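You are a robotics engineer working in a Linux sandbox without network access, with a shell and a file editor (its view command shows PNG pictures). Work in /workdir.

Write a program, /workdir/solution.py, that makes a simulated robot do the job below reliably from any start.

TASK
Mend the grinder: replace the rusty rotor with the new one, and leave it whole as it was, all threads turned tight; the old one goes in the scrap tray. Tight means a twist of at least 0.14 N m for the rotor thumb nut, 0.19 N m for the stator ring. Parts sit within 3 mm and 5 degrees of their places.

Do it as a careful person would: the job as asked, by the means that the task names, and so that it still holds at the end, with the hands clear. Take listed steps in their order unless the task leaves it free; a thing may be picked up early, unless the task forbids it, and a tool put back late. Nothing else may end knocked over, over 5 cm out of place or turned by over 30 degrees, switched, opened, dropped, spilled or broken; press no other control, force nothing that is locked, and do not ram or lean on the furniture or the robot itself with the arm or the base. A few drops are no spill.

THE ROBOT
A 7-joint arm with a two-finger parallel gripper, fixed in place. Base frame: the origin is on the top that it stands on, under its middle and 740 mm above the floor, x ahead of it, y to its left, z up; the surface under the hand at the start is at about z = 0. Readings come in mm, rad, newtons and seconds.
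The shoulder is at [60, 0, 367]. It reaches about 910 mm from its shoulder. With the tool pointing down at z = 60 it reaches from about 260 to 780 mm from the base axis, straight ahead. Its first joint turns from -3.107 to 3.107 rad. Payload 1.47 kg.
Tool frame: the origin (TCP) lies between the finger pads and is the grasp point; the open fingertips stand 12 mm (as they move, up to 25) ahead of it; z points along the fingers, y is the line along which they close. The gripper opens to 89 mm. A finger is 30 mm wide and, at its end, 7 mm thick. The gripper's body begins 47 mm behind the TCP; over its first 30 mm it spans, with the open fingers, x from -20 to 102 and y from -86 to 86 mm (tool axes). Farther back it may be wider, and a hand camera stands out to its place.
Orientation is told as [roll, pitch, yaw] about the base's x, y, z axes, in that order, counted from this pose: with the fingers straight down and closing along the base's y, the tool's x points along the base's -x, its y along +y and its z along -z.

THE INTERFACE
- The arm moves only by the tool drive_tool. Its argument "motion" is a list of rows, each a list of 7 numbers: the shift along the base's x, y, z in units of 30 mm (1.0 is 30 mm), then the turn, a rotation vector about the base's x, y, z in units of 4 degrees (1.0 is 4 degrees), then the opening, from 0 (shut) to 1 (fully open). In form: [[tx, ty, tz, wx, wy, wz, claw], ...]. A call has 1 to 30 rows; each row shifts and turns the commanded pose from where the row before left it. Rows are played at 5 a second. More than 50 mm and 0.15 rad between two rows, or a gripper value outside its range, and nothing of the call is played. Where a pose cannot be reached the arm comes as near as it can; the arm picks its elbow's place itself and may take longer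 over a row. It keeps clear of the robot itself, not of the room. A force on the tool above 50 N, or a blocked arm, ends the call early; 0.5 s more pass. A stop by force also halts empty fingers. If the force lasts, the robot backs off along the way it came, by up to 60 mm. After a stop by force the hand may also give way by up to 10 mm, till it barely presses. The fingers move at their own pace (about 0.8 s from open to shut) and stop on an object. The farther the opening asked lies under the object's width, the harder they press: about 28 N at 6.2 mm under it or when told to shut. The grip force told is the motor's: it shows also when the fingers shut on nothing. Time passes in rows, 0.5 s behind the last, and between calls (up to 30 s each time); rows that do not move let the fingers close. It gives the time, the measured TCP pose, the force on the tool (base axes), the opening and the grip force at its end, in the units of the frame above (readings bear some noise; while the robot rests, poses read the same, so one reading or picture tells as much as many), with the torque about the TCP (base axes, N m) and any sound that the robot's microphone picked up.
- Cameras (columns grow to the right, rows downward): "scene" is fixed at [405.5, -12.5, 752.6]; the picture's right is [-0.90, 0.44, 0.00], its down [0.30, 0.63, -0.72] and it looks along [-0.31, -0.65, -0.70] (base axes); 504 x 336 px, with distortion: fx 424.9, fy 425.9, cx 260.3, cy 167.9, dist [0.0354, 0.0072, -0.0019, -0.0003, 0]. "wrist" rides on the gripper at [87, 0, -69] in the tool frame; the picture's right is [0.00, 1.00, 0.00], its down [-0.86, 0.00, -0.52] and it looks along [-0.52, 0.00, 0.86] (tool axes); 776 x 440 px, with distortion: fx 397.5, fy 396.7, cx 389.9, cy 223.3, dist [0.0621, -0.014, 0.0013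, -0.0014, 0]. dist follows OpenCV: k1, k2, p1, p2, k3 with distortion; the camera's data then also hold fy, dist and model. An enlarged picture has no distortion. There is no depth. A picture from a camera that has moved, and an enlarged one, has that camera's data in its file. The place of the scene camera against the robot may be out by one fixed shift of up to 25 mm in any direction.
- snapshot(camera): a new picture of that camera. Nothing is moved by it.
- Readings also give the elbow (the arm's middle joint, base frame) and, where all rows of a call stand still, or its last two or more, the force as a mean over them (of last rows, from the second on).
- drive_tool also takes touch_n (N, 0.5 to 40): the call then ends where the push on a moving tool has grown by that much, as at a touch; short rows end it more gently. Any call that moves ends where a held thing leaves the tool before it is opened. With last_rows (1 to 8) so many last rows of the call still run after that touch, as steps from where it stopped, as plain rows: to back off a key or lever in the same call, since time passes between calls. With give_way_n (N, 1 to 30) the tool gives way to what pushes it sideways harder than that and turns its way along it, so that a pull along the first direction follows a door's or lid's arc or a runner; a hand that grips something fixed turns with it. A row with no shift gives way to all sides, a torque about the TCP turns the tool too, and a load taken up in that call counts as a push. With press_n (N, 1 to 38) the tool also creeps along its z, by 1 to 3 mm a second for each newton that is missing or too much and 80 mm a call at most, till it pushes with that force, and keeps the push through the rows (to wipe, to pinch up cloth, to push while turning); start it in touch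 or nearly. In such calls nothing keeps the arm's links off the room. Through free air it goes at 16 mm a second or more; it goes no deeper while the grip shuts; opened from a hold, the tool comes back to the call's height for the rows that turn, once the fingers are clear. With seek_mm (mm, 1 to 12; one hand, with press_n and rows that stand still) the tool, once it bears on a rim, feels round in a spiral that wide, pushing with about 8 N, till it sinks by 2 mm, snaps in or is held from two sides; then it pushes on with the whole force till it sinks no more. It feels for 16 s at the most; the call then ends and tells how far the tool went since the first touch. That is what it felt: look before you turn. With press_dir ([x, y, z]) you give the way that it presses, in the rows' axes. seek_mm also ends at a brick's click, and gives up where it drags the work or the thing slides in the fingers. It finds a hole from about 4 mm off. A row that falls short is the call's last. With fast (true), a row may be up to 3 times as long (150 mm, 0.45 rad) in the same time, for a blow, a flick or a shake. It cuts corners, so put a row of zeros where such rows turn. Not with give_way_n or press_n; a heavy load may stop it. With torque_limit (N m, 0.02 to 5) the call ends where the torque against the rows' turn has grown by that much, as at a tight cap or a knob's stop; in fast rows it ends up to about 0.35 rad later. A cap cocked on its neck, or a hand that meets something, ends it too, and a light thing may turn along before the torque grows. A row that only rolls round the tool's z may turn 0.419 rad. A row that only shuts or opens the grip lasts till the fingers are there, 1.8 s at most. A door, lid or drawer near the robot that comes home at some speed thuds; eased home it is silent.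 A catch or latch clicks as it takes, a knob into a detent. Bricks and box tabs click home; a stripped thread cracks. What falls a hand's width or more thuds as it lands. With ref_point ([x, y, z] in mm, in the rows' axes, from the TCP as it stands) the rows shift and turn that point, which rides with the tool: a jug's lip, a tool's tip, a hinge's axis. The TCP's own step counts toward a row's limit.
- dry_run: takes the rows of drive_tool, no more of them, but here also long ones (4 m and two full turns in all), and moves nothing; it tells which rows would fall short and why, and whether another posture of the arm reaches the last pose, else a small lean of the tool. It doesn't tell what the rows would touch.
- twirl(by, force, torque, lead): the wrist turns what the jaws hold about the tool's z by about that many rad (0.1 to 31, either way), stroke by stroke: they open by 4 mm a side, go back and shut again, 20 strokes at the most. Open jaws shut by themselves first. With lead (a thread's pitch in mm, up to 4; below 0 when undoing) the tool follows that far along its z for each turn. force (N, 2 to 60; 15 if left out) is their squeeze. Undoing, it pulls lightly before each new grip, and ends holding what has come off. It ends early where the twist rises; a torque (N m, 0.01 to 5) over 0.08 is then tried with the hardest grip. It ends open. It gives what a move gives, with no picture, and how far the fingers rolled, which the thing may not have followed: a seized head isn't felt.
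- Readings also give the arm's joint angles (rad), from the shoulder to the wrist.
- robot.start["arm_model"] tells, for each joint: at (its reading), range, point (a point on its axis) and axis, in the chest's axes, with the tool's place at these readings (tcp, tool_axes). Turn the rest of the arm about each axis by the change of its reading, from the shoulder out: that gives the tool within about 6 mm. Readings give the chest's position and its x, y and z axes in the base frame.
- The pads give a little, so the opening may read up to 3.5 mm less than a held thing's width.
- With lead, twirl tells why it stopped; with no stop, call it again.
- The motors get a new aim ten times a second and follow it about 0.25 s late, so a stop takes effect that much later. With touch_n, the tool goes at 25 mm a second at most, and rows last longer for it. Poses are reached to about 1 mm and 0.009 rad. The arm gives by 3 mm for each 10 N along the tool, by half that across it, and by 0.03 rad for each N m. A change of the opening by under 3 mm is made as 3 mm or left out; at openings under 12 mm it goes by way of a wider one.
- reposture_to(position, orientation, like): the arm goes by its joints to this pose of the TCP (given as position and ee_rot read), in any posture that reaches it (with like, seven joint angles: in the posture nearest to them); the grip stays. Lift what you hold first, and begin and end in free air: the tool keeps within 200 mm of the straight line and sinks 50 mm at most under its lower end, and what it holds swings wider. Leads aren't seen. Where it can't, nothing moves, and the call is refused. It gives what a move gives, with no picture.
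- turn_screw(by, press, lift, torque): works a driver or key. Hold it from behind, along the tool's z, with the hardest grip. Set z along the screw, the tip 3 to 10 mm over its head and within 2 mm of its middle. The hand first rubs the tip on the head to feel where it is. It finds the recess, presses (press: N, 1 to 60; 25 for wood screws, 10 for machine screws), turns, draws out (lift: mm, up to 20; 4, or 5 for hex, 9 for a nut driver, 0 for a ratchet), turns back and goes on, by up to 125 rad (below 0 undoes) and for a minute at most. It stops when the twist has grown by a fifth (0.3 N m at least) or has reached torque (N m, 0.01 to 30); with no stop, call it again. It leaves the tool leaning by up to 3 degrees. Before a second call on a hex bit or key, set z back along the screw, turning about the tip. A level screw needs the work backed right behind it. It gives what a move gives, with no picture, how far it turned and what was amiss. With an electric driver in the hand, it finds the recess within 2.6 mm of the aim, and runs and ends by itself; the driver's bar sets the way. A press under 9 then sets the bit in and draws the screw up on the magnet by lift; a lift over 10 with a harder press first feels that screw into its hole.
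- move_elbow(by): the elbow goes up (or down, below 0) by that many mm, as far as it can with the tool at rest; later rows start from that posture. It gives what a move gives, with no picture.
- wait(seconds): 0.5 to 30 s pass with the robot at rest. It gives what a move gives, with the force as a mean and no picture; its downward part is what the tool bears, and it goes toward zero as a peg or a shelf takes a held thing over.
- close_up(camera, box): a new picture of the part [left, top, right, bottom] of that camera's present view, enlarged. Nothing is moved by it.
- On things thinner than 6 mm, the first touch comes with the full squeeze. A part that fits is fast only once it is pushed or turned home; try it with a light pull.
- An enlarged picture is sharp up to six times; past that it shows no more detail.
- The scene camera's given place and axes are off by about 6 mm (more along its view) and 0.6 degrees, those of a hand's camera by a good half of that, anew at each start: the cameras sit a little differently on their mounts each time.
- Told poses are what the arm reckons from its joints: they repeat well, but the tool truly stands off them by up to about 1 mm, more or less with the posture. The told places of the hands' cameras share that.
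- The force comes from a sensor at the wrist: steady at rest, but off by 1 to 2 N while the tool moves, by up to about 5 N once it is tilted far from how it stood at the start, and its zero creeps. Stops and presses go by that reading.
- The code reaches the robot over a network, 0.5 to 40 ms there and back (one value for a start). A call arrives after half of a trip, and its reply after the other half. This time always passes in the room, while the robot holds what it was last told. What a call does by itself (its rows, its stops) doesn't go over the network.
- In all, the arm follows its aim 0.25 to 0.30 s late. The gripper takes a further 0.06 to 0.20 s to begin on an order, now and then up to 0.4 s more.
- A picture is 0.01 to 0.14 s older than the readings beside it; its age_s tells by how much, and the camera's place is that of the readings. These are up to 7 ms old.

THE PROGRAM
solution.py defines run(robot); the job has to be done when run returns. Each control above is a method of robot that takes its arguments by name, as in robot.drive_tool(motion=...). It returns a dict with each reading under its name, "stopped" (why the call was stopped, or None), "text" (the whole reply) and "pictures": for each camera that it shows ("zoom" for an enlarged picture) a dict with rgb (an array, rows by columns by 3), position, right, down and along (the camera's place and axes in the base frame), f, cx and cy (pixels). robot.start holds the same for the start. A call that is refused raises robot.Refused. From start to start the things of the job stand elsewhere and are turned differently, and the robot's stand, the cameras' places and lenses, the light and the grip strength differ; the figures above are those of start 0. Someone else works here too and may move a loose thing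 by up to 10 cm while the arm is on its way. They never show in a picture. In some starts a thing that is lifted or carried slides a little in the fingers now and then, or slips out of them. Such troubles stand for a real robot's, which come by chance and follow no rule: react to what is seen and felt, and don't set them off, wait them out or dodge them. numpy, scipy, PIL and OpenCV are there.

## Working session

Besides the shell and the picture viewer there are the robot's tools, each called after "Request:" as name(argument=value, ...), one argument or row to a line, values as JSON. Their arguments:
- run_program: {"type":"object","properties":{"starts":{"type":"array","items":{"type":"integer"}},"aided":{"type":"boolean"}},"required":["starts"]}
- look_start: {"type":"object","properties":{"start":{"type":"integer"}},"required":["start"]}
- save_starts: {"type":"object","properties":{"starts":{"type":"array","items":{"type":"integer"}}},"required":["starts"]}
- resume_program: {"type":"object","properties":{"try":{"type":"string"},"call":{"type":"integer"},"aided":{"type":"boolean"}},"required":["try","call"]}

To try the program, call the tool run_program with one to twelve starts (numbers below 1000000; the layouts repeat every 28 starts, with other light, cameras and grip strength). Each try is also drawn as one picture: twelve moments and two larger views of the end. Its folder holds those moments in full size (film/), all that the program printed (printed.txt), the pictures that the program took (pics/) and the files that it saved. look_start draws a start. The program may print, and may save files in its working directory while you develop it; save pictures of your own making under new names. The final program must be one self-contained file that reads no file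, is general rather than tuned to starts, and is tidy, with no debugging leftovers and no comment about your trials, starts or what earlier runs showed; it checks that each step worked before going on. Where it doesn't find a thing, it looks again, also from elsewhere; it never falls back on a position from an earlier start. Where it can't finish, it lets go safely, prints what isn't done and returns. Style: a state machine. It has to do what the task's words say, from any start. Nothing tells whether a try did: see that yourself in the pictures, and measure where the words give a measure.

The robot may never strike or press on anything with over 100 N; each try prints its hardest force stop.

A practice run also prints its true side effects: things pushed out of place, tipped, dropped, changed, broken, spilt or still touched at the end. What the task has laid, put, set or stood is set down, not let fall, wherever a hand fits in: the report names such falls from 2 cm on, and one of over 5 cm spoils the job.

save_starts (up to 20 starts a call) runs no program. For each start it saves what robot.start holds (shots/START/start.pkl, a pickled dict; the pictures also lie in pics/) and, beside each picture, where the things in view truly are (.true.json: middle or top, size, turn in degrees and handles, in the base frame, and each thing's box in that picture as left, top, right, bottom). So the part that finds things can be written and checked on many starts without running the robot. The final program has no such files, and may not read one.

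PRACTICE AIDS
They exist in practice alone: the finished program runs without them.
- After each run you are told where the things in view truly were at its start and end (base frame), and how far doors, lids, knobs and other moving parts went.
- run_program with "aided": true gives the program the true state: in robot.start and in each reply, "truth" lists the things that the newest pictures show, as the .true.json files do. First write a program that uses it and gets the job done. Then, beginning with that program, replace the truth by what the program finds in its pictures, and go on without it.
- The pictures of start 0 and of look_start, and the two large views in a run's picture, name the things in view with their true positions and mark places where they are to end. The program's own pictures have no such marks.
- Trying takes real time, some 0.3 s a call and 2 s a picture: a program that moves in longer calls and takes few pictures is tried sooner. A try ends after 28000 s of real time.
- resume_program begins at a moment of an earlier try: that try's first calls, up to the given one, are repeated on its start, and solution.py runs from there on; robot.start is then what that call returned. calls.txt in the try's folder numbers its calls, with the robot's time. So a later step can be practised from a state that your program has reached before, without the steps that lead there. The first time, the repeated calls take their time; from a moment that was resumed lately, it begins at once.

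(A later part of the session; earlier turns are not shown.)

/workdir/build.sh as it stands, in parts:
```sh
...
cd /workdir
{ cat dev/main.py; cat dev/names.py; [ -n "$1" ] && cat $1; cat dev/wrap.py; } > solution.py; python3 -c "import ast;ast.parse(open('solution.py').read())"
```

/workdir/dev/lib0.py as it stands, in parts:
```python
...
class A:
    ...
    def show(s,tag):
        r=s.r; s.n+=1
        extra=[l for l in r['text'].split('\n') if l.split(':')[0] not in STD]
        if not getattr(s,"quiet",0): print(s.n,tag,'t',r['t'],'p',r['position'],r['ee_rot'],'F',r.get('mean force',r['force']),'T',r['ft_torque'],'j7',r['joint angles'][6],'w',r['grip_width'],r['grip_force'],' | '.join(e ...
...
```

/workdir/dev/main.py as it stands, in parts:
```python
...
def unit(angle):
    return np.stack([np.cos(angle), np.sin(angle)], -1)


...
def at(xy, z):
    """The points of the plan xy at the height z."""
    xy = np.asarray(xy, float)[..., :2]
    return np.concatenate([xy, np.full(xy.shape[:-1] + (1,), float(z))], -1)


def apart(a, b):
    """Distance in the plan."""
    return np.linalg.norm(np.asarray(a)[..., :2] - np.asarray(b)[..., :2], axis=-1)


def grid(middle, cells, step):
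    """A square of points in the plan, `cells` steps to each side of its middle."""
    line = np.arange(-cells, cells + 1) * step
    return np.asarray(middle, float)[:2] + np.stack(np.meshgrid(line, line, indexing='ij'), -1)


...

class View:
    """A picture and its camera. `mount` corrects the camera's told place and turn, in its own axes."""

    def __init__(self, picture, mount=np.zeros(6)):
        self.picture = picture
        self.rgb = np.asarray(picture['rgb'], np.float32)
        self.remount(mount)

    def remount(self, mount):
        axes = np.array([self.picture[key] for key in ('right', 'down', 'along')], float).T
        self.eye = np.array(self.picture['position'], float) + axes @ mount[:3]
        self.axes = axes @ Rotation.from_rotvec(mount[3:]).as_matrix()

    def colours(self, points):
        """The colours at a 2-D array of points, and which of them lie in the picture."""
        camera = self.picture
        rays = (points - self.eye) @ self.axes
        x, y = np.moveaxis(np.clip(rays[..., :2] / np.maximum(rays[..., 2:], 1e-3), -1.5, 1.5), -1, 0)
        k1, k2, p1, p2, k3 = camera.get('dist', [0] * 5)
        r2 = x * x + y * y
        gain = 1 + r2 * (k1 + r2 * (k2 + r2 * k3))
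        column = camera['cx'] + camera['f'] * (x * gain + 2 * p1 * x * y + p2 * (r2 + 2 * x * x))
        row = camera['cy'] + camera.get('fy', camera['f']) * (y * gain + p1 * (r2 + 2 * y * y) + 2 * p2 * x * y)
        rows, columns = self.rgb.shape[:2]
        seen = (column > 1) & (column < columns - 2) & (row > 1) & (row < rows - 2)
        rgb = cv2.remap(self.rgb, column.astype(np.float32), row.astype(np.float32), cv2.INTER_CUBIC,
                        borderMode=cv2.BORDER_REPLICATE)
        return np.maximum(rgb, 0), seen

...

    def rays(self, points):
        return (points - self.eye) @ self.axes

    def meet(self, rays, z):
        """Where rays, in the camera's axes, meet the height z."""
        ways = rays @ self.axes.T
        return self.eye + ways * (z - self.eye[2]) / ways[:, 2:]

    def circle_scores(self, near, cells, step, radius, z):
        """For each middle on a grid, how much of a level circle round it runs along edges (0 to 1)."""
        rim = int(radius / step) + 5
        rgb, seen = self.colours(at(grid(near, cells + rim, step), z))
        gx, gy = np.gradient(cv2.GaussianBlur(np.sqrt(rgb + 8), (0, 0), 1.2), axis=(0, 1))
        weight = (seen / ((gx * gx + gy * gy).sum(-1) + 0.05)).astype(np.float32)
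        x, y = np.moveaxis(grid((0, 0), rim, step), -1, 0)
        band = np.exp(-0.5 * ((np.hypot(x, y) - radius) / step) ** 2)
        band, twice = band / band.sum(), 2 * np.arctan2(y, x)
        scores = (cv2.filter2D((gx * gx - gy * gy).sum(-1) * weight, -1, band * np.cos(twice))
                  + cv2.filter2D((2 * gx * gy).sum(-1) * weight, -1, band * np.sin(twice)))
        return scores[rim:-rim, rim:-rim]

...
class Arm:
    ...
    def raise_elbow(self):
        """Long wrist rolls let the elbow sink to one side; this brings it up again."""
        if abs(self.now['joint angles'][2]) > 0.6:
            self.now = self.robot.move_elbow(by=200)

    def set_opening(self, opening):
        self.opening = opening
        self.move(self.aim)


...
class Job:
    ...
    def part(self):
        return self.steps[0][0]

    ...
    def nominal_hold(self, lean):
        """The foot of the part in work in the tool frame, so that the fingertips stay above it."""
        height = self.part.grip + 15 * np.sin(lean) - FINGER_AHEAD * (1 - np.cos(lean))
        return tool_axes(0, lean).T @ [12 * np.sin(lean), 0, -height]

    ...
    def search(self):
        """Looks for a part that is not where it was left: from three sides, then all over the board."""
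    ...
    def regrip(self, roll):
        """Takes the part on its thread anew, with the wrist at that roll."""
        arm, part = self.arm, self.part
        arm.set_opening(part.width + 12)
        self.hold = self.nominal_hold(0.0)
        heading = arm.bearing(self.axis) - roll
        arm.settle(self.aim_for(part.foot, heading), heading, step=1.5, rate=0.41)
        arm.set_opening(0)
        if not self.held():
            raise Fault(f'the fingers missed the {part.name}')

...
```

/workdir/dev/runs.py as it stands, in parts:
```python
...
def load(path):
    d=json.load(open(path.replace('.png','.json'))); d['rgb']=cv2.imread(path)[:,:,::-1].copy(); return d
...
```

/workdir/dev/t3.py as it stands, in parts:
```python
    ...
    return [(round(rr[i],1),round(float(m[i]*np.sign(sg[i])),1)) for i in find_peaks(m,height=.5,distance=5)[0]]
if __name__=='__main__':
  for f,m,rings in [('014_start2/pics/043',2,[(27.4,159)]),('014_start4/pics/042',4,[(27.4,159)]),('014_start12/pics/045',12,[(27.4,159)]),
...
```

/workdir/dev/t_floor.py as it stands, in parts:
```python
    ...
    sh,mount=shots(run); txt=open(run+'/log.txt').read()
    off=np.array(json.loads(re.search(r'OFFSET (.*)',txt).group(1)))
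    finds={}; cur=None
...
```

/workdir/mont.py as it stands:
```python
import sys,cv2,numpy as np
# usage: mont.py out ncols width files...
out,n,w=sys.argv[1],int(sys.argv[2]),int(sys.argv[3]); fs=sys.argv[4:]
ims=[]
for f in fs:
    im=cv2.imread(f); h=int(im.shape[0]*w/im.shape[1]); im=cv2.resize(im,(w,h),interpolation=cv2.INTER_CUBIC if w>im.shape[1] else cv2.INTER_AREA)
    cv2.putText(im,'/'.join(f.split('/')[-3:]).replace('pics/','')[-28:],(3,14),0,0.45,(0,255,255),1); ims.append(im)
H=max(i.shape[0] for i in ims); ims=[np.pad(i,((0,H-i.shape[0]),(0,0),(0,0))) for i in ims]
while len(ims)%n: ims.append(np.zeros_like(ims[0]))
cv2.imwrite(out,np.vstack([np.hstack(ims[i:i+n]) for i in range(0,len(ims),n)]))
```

```bash
cd /workdir && python3 - <<'EOF'
s=open('dev/main.py').read()
a='''        arm.set_opening(part.width + 12)
        self.hold = self.nominal_hold(0.0)
'''
assert s.count(a)==1
s=s.replace(a,'''        arm.set_opening(part.width + 12)
        arm.raise_elbow()
        self.hold = self.nominal_hold(0.0)
''')
s=s.replace("if abs(self.now['joint angles'][2]) > 0.6:","if abs(self.now['joint angles'][2]) > 0.7:")
open('dev/main.py','w').write(s)
EOF
ls runs/022_start7/pics | awk -F_ '$1>315 && $1<385' | grep png | tr '\n' ' '; ls runs/021_start11/pics | awk -F_ '$1>150' | grep png | tr '\n' ' '; python3 mont.py /tmp/m.png 2 1500 runs/022_start7/pics/{364,369}_wrist.png runs/022_start11/pics/{670,674}_wrist.png
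```

```text
320_wrist.png 325_wrist.png 330_wrist.png 340_wrist.png 346_wrist.png 351_wrist.png 355_wrist.png 364_wrist.png 369_wrist.png 374_wrist.png 379_wrist.png 384_wrist.png 191_wrist.png 195_wrist.png 199_wrist.png 204_wrist.png 207_wrist.png 212_wrist.png 216_wrist.png 219_wrist.png 224_wrist.png 228_wrist.png 231_wrist.png 235_wrist.png 239_wrist.png 242_wrist.png 246_wrist.png 
```

View /tmp/m.png

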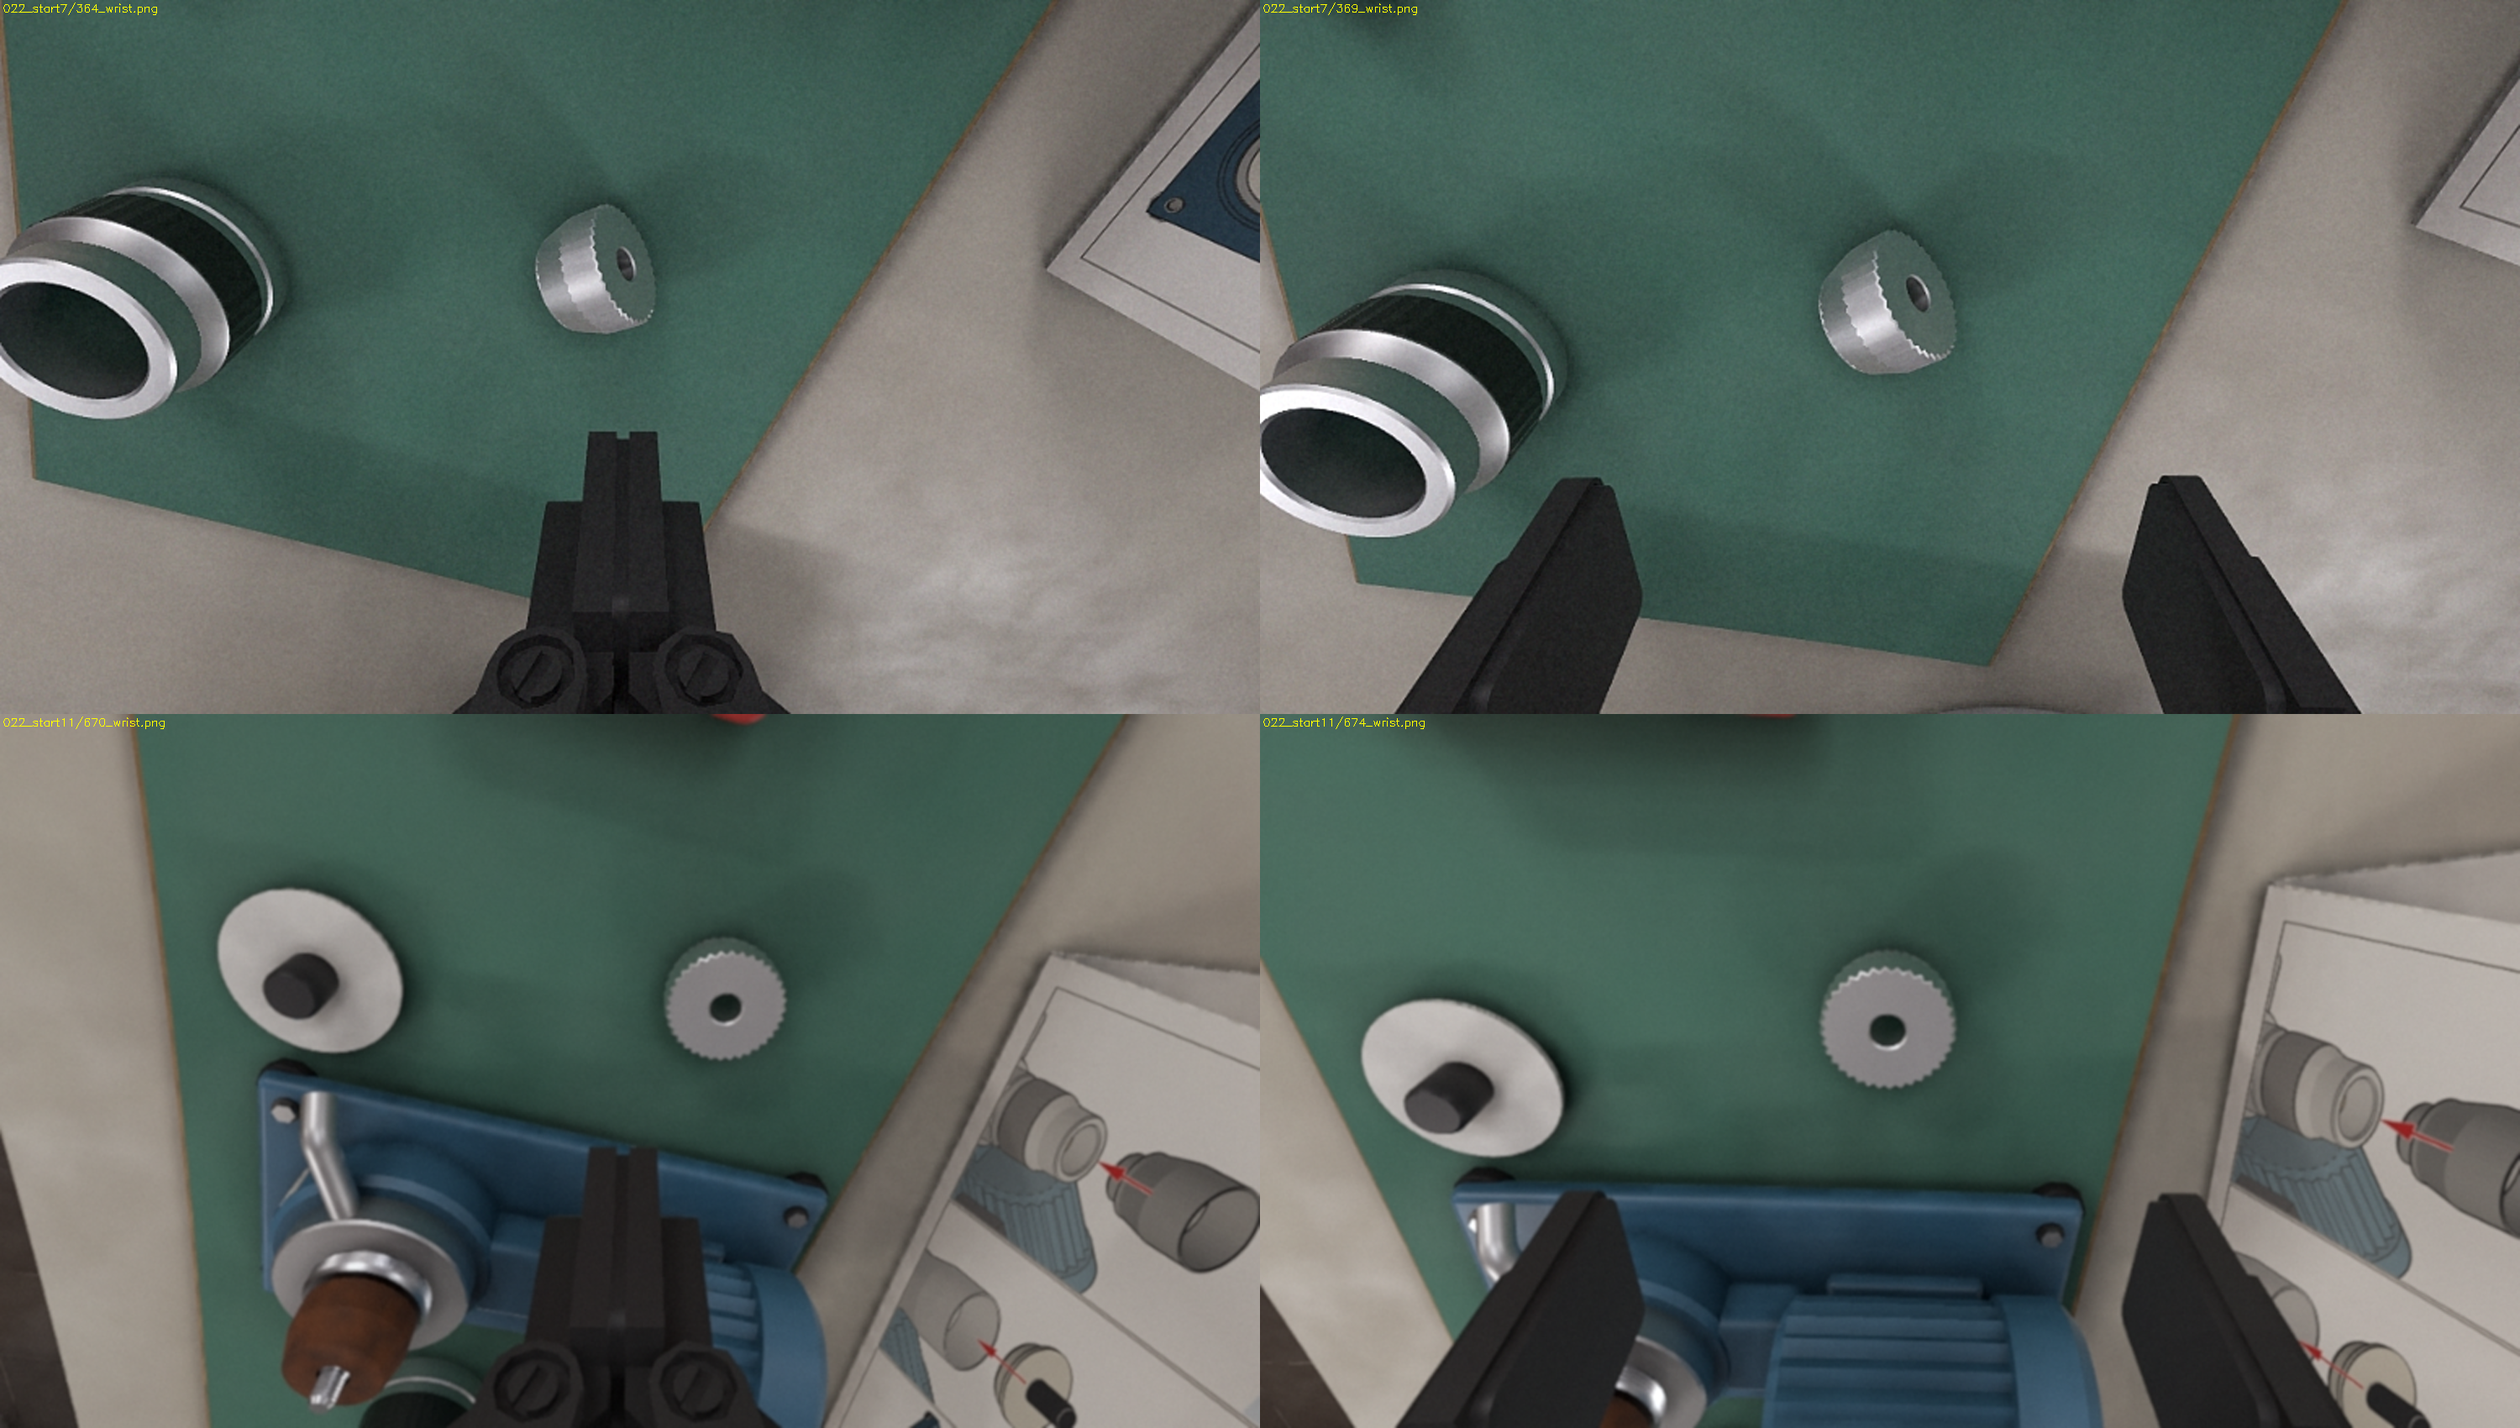

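```bash
cd /workdir && ls runs/022_start7/pics | grep 364; ls shots/0 shots/0/pics 2>/dev/null; python3 -c "
import json,glob
f=glob.glob('shots/*/pics/000_scene.true.json')[0]
d=json.load(open(f)); print(json.dumps(d)[:900])
"; grep -n "~ new rotor" runs/022_start7/log.txt | tail -3; python3 - <<'EOF'
import pickle,glob
s=pickle.load(open(glob.glob('/workdir/shots/*/start.pkl')[0],'rb'))
print(s['arm_model']); print(s['joint angles'])
EOF
```

```text
364_wrist.json
364_wrist.png
shots/0:
pics
start.pkl

shots/0/pics:
000_scene.json
000_scene.png
000_scene.true.json
000_wrist.json
000_wrist.png
000_wrist.true.json
{"time_s": 0.0, "things": [{"name": "new rotor", "centre": [299.0, -293.0, 21.0], "size": [40.0, 40.0, 24.0], "yaw": 146.0, "tilt": 0, "foot_top_z": [9.0, 33.0], "box": [344, 292, 368, 316]}, {"name": "grinder hopper", "centre": [330.0, -525.0, 134.0], "size": [58.0, 58.0, 50.0], "yaw": 90.0, "tilt": 0, "foot_top_z": [109.0, 159.0], "box": [260, 184, 290, 204]}, {"name": "hopper lid", "centre": [330.0, -525.0, 165.0], "size": [59.0, 59.0, 26.0], "yaw": 90.0, "tilt": 0, "foot_top_z": [152.0, 178.0], "box": [259, 169, 290, 192]}, {"name": "stator ring", "centre": [330.0, -525.0, 89.0], "size": [58.0, 58.0, 60.0], "yaw": 90.0, "tilt": 0, "foot_top_z": [59.0, 119.0], "box": [259, 195, 289, 225]}, {"name": "scrap", "top": [305.0, -795.0, 13.0], "size": [104.0, 104.0], "yaw": 90.0}]}
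623:      ~ new rotor [126.0, -325.0, 141.0] tilt 0 yaw -104.0 rel [0.1, -1.4, -15.2]
625:      ~ new rotor [127.0, -325.0, 141.0] tilt 0 yaw -104.0 rel [0.9, -1.2, -15.3]
628:      ~ new rotor [142.0, -333.0, 28.0] tilt 107 yaw -40.0 rel [9.4, 4.0, -128.1]
{'at': [-0.71908, -0.44122, 0.07662, 2.14449, 0.03299, 1.4371, 2.48709], 'range': [[-3.05433, 3.05433], [-2.02458, 2.05949], [-3.05433, 3.05433], [-0.05236, 3.15905], [-3.05433, 3.05433], [-1.65806, 3.10669], [-3.05433, 3.05433]], 'point': [[60.0, 0.0, 0.0], [60.0, 0.0, 0.0], [-34.2, 82.4, 265.0], [4.1, 54.3, 287.3], [283.2, -156.5, 318.6], [283.2, -156.5, 318.6], [343.5, -202.8, 221.6]], 'axis': [[0.0, 0.0, 1.0], [0.6586, 0.7525, 0.0], [-0.3214, 0.2813, 0.9042], [0.6047, 0.7958, -0.0327], [0.7865, -0.6031, -0.133], [0.6085, 0.7936, 0.0], [0.0002, -0.0002, -1.0]], 'slides': [False, False, False, False, False, False, False], 'tcp': [343.6, -202.8, 71.8], 'tool_axes': [[-1.0, -0.0004, -0.0002], [-0.0004, 1.0, -0.0002], [0.0002, -0.0002, -1.0]]}
[-0.719, -0.442, 0.077, 2.145, 0.033, 1.436, 2.487]
```

```bash
cd /workdir && python3 - <<'EOF'
s=open('dev/main.py').read()
def rep(a,b):
    global s
    assert s.count(a)==1,(s.count(a),a)
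    s=s.replace(a,b)
rep('''    def colours(self, points):
        """The colours at a 2-D array of points, and which of them lie in the picture."""
        camera = self.picture
        rays = (points - self.eye) @ self.axes
''','''    def rays(self, points):
        return (points - self.eye) @ self.axes

    def pixels(self, points):
        """The columns and rows at which points show, and which of them lie in the picture."""
        camera, rays = self.picture, self.rays(points)
''')
rep('''        seen = (column > 1) & (column < columns - 2) & (row > 1) & (row < rows - 2)
''','''        return column, row, (column > 1) & (column < columns - 2) & (row > 1) & (row < rows - 2)

    def colours(self, points):
        """The colours at a 2-D array of points, and which of them lie in the picture."""
        column, row, seen = self.pixels(points)
''')
rep('''    def rays(self, points):
        return (points - self.eye) @ self.axes

    def meet(''','''    def meet(''')
rep('''        gx, gy = np.gradient(cv2.GaussianBlur(np.sqrt(rgb + 8), (0, 0), 1.2), axis=(0, 1))
        weight = (seen / ((gx * gx + gy * gy).sum(-1) + 0.05)).astype(np.float32)
        x, y''','''        edges = edge_field(rgb) * seen
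        x, y''')
rep('''        scores = (cv2.filter2D((gx * gx - gy * gy).sum(-1) * weight, -1, band * np.cos(twice))
                  + cv2.filter2D((2 * gx * gy).sum(-1) * weight, -1, band * np.sin(twice)))
''','''        scores = cv2.filter2D(edges.real, -1, band * np.cos(twice)) + cv2.filter2D(edges.imag, -1, band * np.sin(twice))
''')
rep('''class View:
''','''def edge_field(rgb):
    """Per pixel a complex number: its size (0 to 1) tells of an edge, its angle is twice that of the edge's normal."""
    down, right = np.gradient(cv2.GaussianBlur(np.sqrt(rgb + 8), (0, 0), 1.2), axis=(0, 1))
    return ((down + 1j * right) ** 2).sum(-1) / ((down ** 2 + right ** 2).sum(-1) + 0.05)


class View:
''')
open('dev/main.py','w').write(s)
EOF
cat > dev/tip0.py <<'EOF'
from main import *
from scipy.ndimage import gaussian_filter

def edge_pieces(profile, middles, ups, eye):
    """Short pieces of the rims and outlines of a round part in many poses: both their ends, and which show."""
    r, h = np.array(profile, float).T
    h = h - h[-1] / 2
    along = np.sum((eye - middles) * ups, -1, keepdims=True)
    across = eye - middles - along * ups
    distance = np.linalg.norm(across, axis=-1, keepdims=True)
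    frames = np.stack([across / distance, np.cross(ups, across / distance), ups], 1)
    # each face between two rims turns away from the eye where the cosine of the angle round the axis is this
    limit = (r[:-1] + np.diff(r) * (along - h[:-1]) / (np.diff(h) + 1e-6)) / distance
    angles = np.arange(16) * np.pi / 8
    ends, shown = [], []
    for k in range(len(r)):
        ends.append(np.broadcast_to(at(r[k] * unit(angles[:, None] + [-0.05, 0.05]), h[k]), (len(ups), 16, 2, 3)))
        shown.append(np.cos(angles) > limit[:, max(k - 1, 0):k + 1].min(1, keepdims=True))
    for k in np.flatnonzero(np.diff(h) > 4):
        angle = np.arccos(np.clip(limit[:, k, None, None], -1, 1)) * [[1], [-1]]
        for z in np.arange(h[k] + 2, h[k + 1] - 1, 4):
            z = z + np.array([0, 1])
            ends.append(np.stack(np.broadcast_arrays(*(np.interp(z, h, r) * [np.cos(angle), np.sin(angle)]), z), -1))
            shown.append(np.abs(limit[:, [k, k]]) < 1)
    return middles[:, None, None] + np.concatenate(ends, 1) @ frames[:, None], np.concatenate(shown, 1)

def ups_of(poses):
    return np.c_[unit(poses[:, 3]) * np.sin(poses[:, 4:]), np.cos(poses[:, 4])]

def agreement(views, fields, profile, poses):
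    total = count = 0
    for view, field in zip(views, fields):
        ends, shown = edge_pieces(profile, poses[:, :3], ups_of(poses), view.eye)
        column, row, seen = view.pixels(ends)
        seen = seen.all(-1) & shown
        way = np.diff(row + 1j * column)[..., 0]
        edge = field[(row.mean(-1) * seen + .5).astype(int), (column.mean(-1) * seen + .5).astype(int)]
        total = total - np.sum(seen * (edge * np.exp(-2j * np.angle(way))).real, 1)
        count = count + seen.sum(1)
    return total / np.maximum(count, 2 * shown.sum(1))

def find_tipped(views, profile, tilts, floor, dbg=None):
    r, h = np.array(profile, float).T
    edges = [edge_field(view.rgb) for view in views]
    for view, edge in zip(views, edges):
        column, row, seen = view.pixels(floor + [0, 0, r.max()])
        busy = gaussian_filter(np.abs(edge), 12)[(row * seen).astype(int), (column * seen).astype(int)]
        if dbg is not None: print('busy at truth',busy[apart(floor,dbg).argmin()].round(2),'pct',np.percentile(busy[seen],[10,50,90]).round(2),end=' | ')
        floor = floor[~seen | (busy > 0.12)]
    poses = np.array([(x, y, z + np.max(r * np.sin(tilt) - (h - h[-1] / 2) * np.cos(tilt)), yaw, tilt)
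                      for tilt in tilts for yaw in np.arange(18 if tilt < 3 else 1) * np.pi / 9 for x, y, z in floor])
    if dbg is not None: print(len(floor),len(poses))
    steps = np.array([(x, y, 0, yaw, 0) for x in (-1, 0, 1) for y in (-1, 0, 1) for yaw in (-0.07, 0, 0.07)])
    for blur, keep, step in ((3, 300, 1.7), (2, 100, 1.2), (1, 30, 0.8), (0.7, 10, 0.5), (0.7, 1, 0)):
        fields = [gaussian_filter(edge, blur) for edge in edges]
        scores = np.concatenate([agreement(views, fields, profile, chunk) for chunk in np.array_split(poses, len(poses) // 2000 + 1)])
        order = np.argsort(-scores)
        if dbg is not None:
            near=apart(poses[order],dbg)<8
            print('   blur',blur,'rank',np.argmax(near) if near.any() else None,'true %.2f'%scores[order][near].max(initial=-1),'other %.2f'%scores[order][~near].max(initial=-1))
        poses = (poses[order[:keep], None] + step * steps).reshape(-1, 5)
    return poses[0], scores.max()
EOF
cat > dev/t_tip.py <<'EOF'
import sys,time; sys.path.insert(0,'dev')
from tip0 import *; from runs import *
ROTOR=[(5.3,0),(19.3,0),(19.9,11),(16,24),(5.3,24)]; NUT=[(4.2,0),(11.5,0),(11.5,14),(4.2,14)]
def views(run,ns):
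    L=open(f'runs/{run}/log.txt').read(); mount=np.array(json.loads(re.search(r'MOUNT (.*)',L).group(1))); off=np.array(json.loads(re.search(r'OFFSET (.*)',L).group(1)))
    out=[]
    for n in ns:
        p=load(f'runs/{run}/pics/{n:03d}_wrist.png'); p['position']=np.array(p['position'])-off; out.append(View(p,mount))
    return out
def draw(vs,prof,pose,name):
    ims=[]
    for v in vs:
        e,s=edge_pieces(prof,pose[None,:3],ups_of(pose[None]),v.eye); c,r,_=v.pixels(e[0].mean(1)[s[0]])
        im=cv2.resize(v.rgb.astype(np.uint8)[:,:,::-1],None,fx=3,fy=3,interpolation=cv2.INTER_CUBIC)
        for x,y in zip(c,r): cv2.circle(im,(int(3*x+1.5),int(3*y+1.5)),2,(0,0,255),-1)
        im=cv2.copyMakeBorder(im,400,400,400,400,0); x,y=int(3*np.clip(c.mean(),0,775))+400,int(3*np.clip(r.mean(),0,439))+400; w=int(min(390,max(np.ptp(c),np.ptp(r))*2))
        ims.append(cv2.resize(im[y-w:y+w,x-w:x+w],(400,400)))
    return np.hstack(ims)
if __name__=='__main__':
  rows=[]
  for run,ns,prof,tilts,truth in (('022_start7',(369,374,379),ROTOR,(90,107,180),(142,-333)),('022_start11',(674,678,683),ROTOR,(90,107,180),(83,-661)),('021_start11',(195,199,204),NUT,(90,),(57,-696))):
    vs=views(run,ns); t=time.time(); print([v.eye.round() for v in vs])
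    floor=at(grid(np.add(truth,(32.5,22.5)),28,5).reshape(-1,2),9)
    pose,sc=find_tipped(vs,prof,np.radians(tilts),floor,np.array(truth)); print(run,pose.round(2),sc,time.time()-t)
    rows.append(draw(vs,prof,pose,''))
  cv2.imwrite('/tmp/m.png',np.vstack(rows))
EOF
python3 dev/t_tip.py
```

```text
[array([ 160., -416.,  200.]), array([  61., -357.,  200.]), array([ 226., -320.,  200.])]
busy at truth 0.48 pct [0.06 0.1  0.38] | busy at truth 0.43 pct [0.07 0.22 0.51] | busy at truth 0.51 pct [0.07 0.24 0.47] | 1262 46694
   blur 3 rank 0 true 0.27 other 0.22
   blur 2 rank 0 true 0.48 other 0.30
   blur 1 rank 0 true 0.65 other 0.34
   blur 0.7 rank 0 true 0.71 other -1.00
   blur 0.7 rank 0 true 0.71 other -1.00
022_start7 [ 141.6  -331.7    27.81    0.84    1.87] 0.710334797240043 4.550708293914795
[array([  84., -746.,  200.]), array([  -2., -668.,  200.]), array([ 168., -665.,  200.])]
busy at truth 0.34 pct [0.02 0.26 0.49] | busy at truth 0.33 pct [0.04 0.26 0.49] | busy at truth 0.4 pct [0.13 0.29 0.46] | 1780 65860
   blur 3 rank 0 true 0.34 other 0.29
   blur 2 rank 0 true 0.67 other 0.32
   blur 1 rank 0 true 0.82 other 0.35
   blur 0.7 rank 0 true 0.85 other -1.00
   blur 0.7 rank 0 true 0.85 other -1.00
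022_start11 [ 8.340e+01 -6.606e+02  2.100e+01 -1.000e-01  3.140e+00] 0.8475105922353782 6.152591228485107
[array([ 106., -811.,  337.]), array([  58., -780.,  182.]), array([ 104., -814.,  335.])]
busy at truth 0.56 pct [0.04 0.26 0.47] | busy at truth 0.66 pct [0.07 0.3  0.52] | busy at truth 0.56 pct [0.19 0.36 0.49] | 2006 36108
   blur 3 rank 27 true 0.34 other 0.49
   blur 2 rank 81 true 0.52 other 0.54
   blur 1 rank 0 true 0.66 other 0.62
   blur 0.7 rank 0 true 0.70 other 0.63
   blur 0.7 rank 0 true 0.70 other -1.00
021_start11 [ 5.780e+01 -6.952e+02  2.050e+01  1.500e-01  1.570e+00] 0.6950361587813408 2.915156364440918
```

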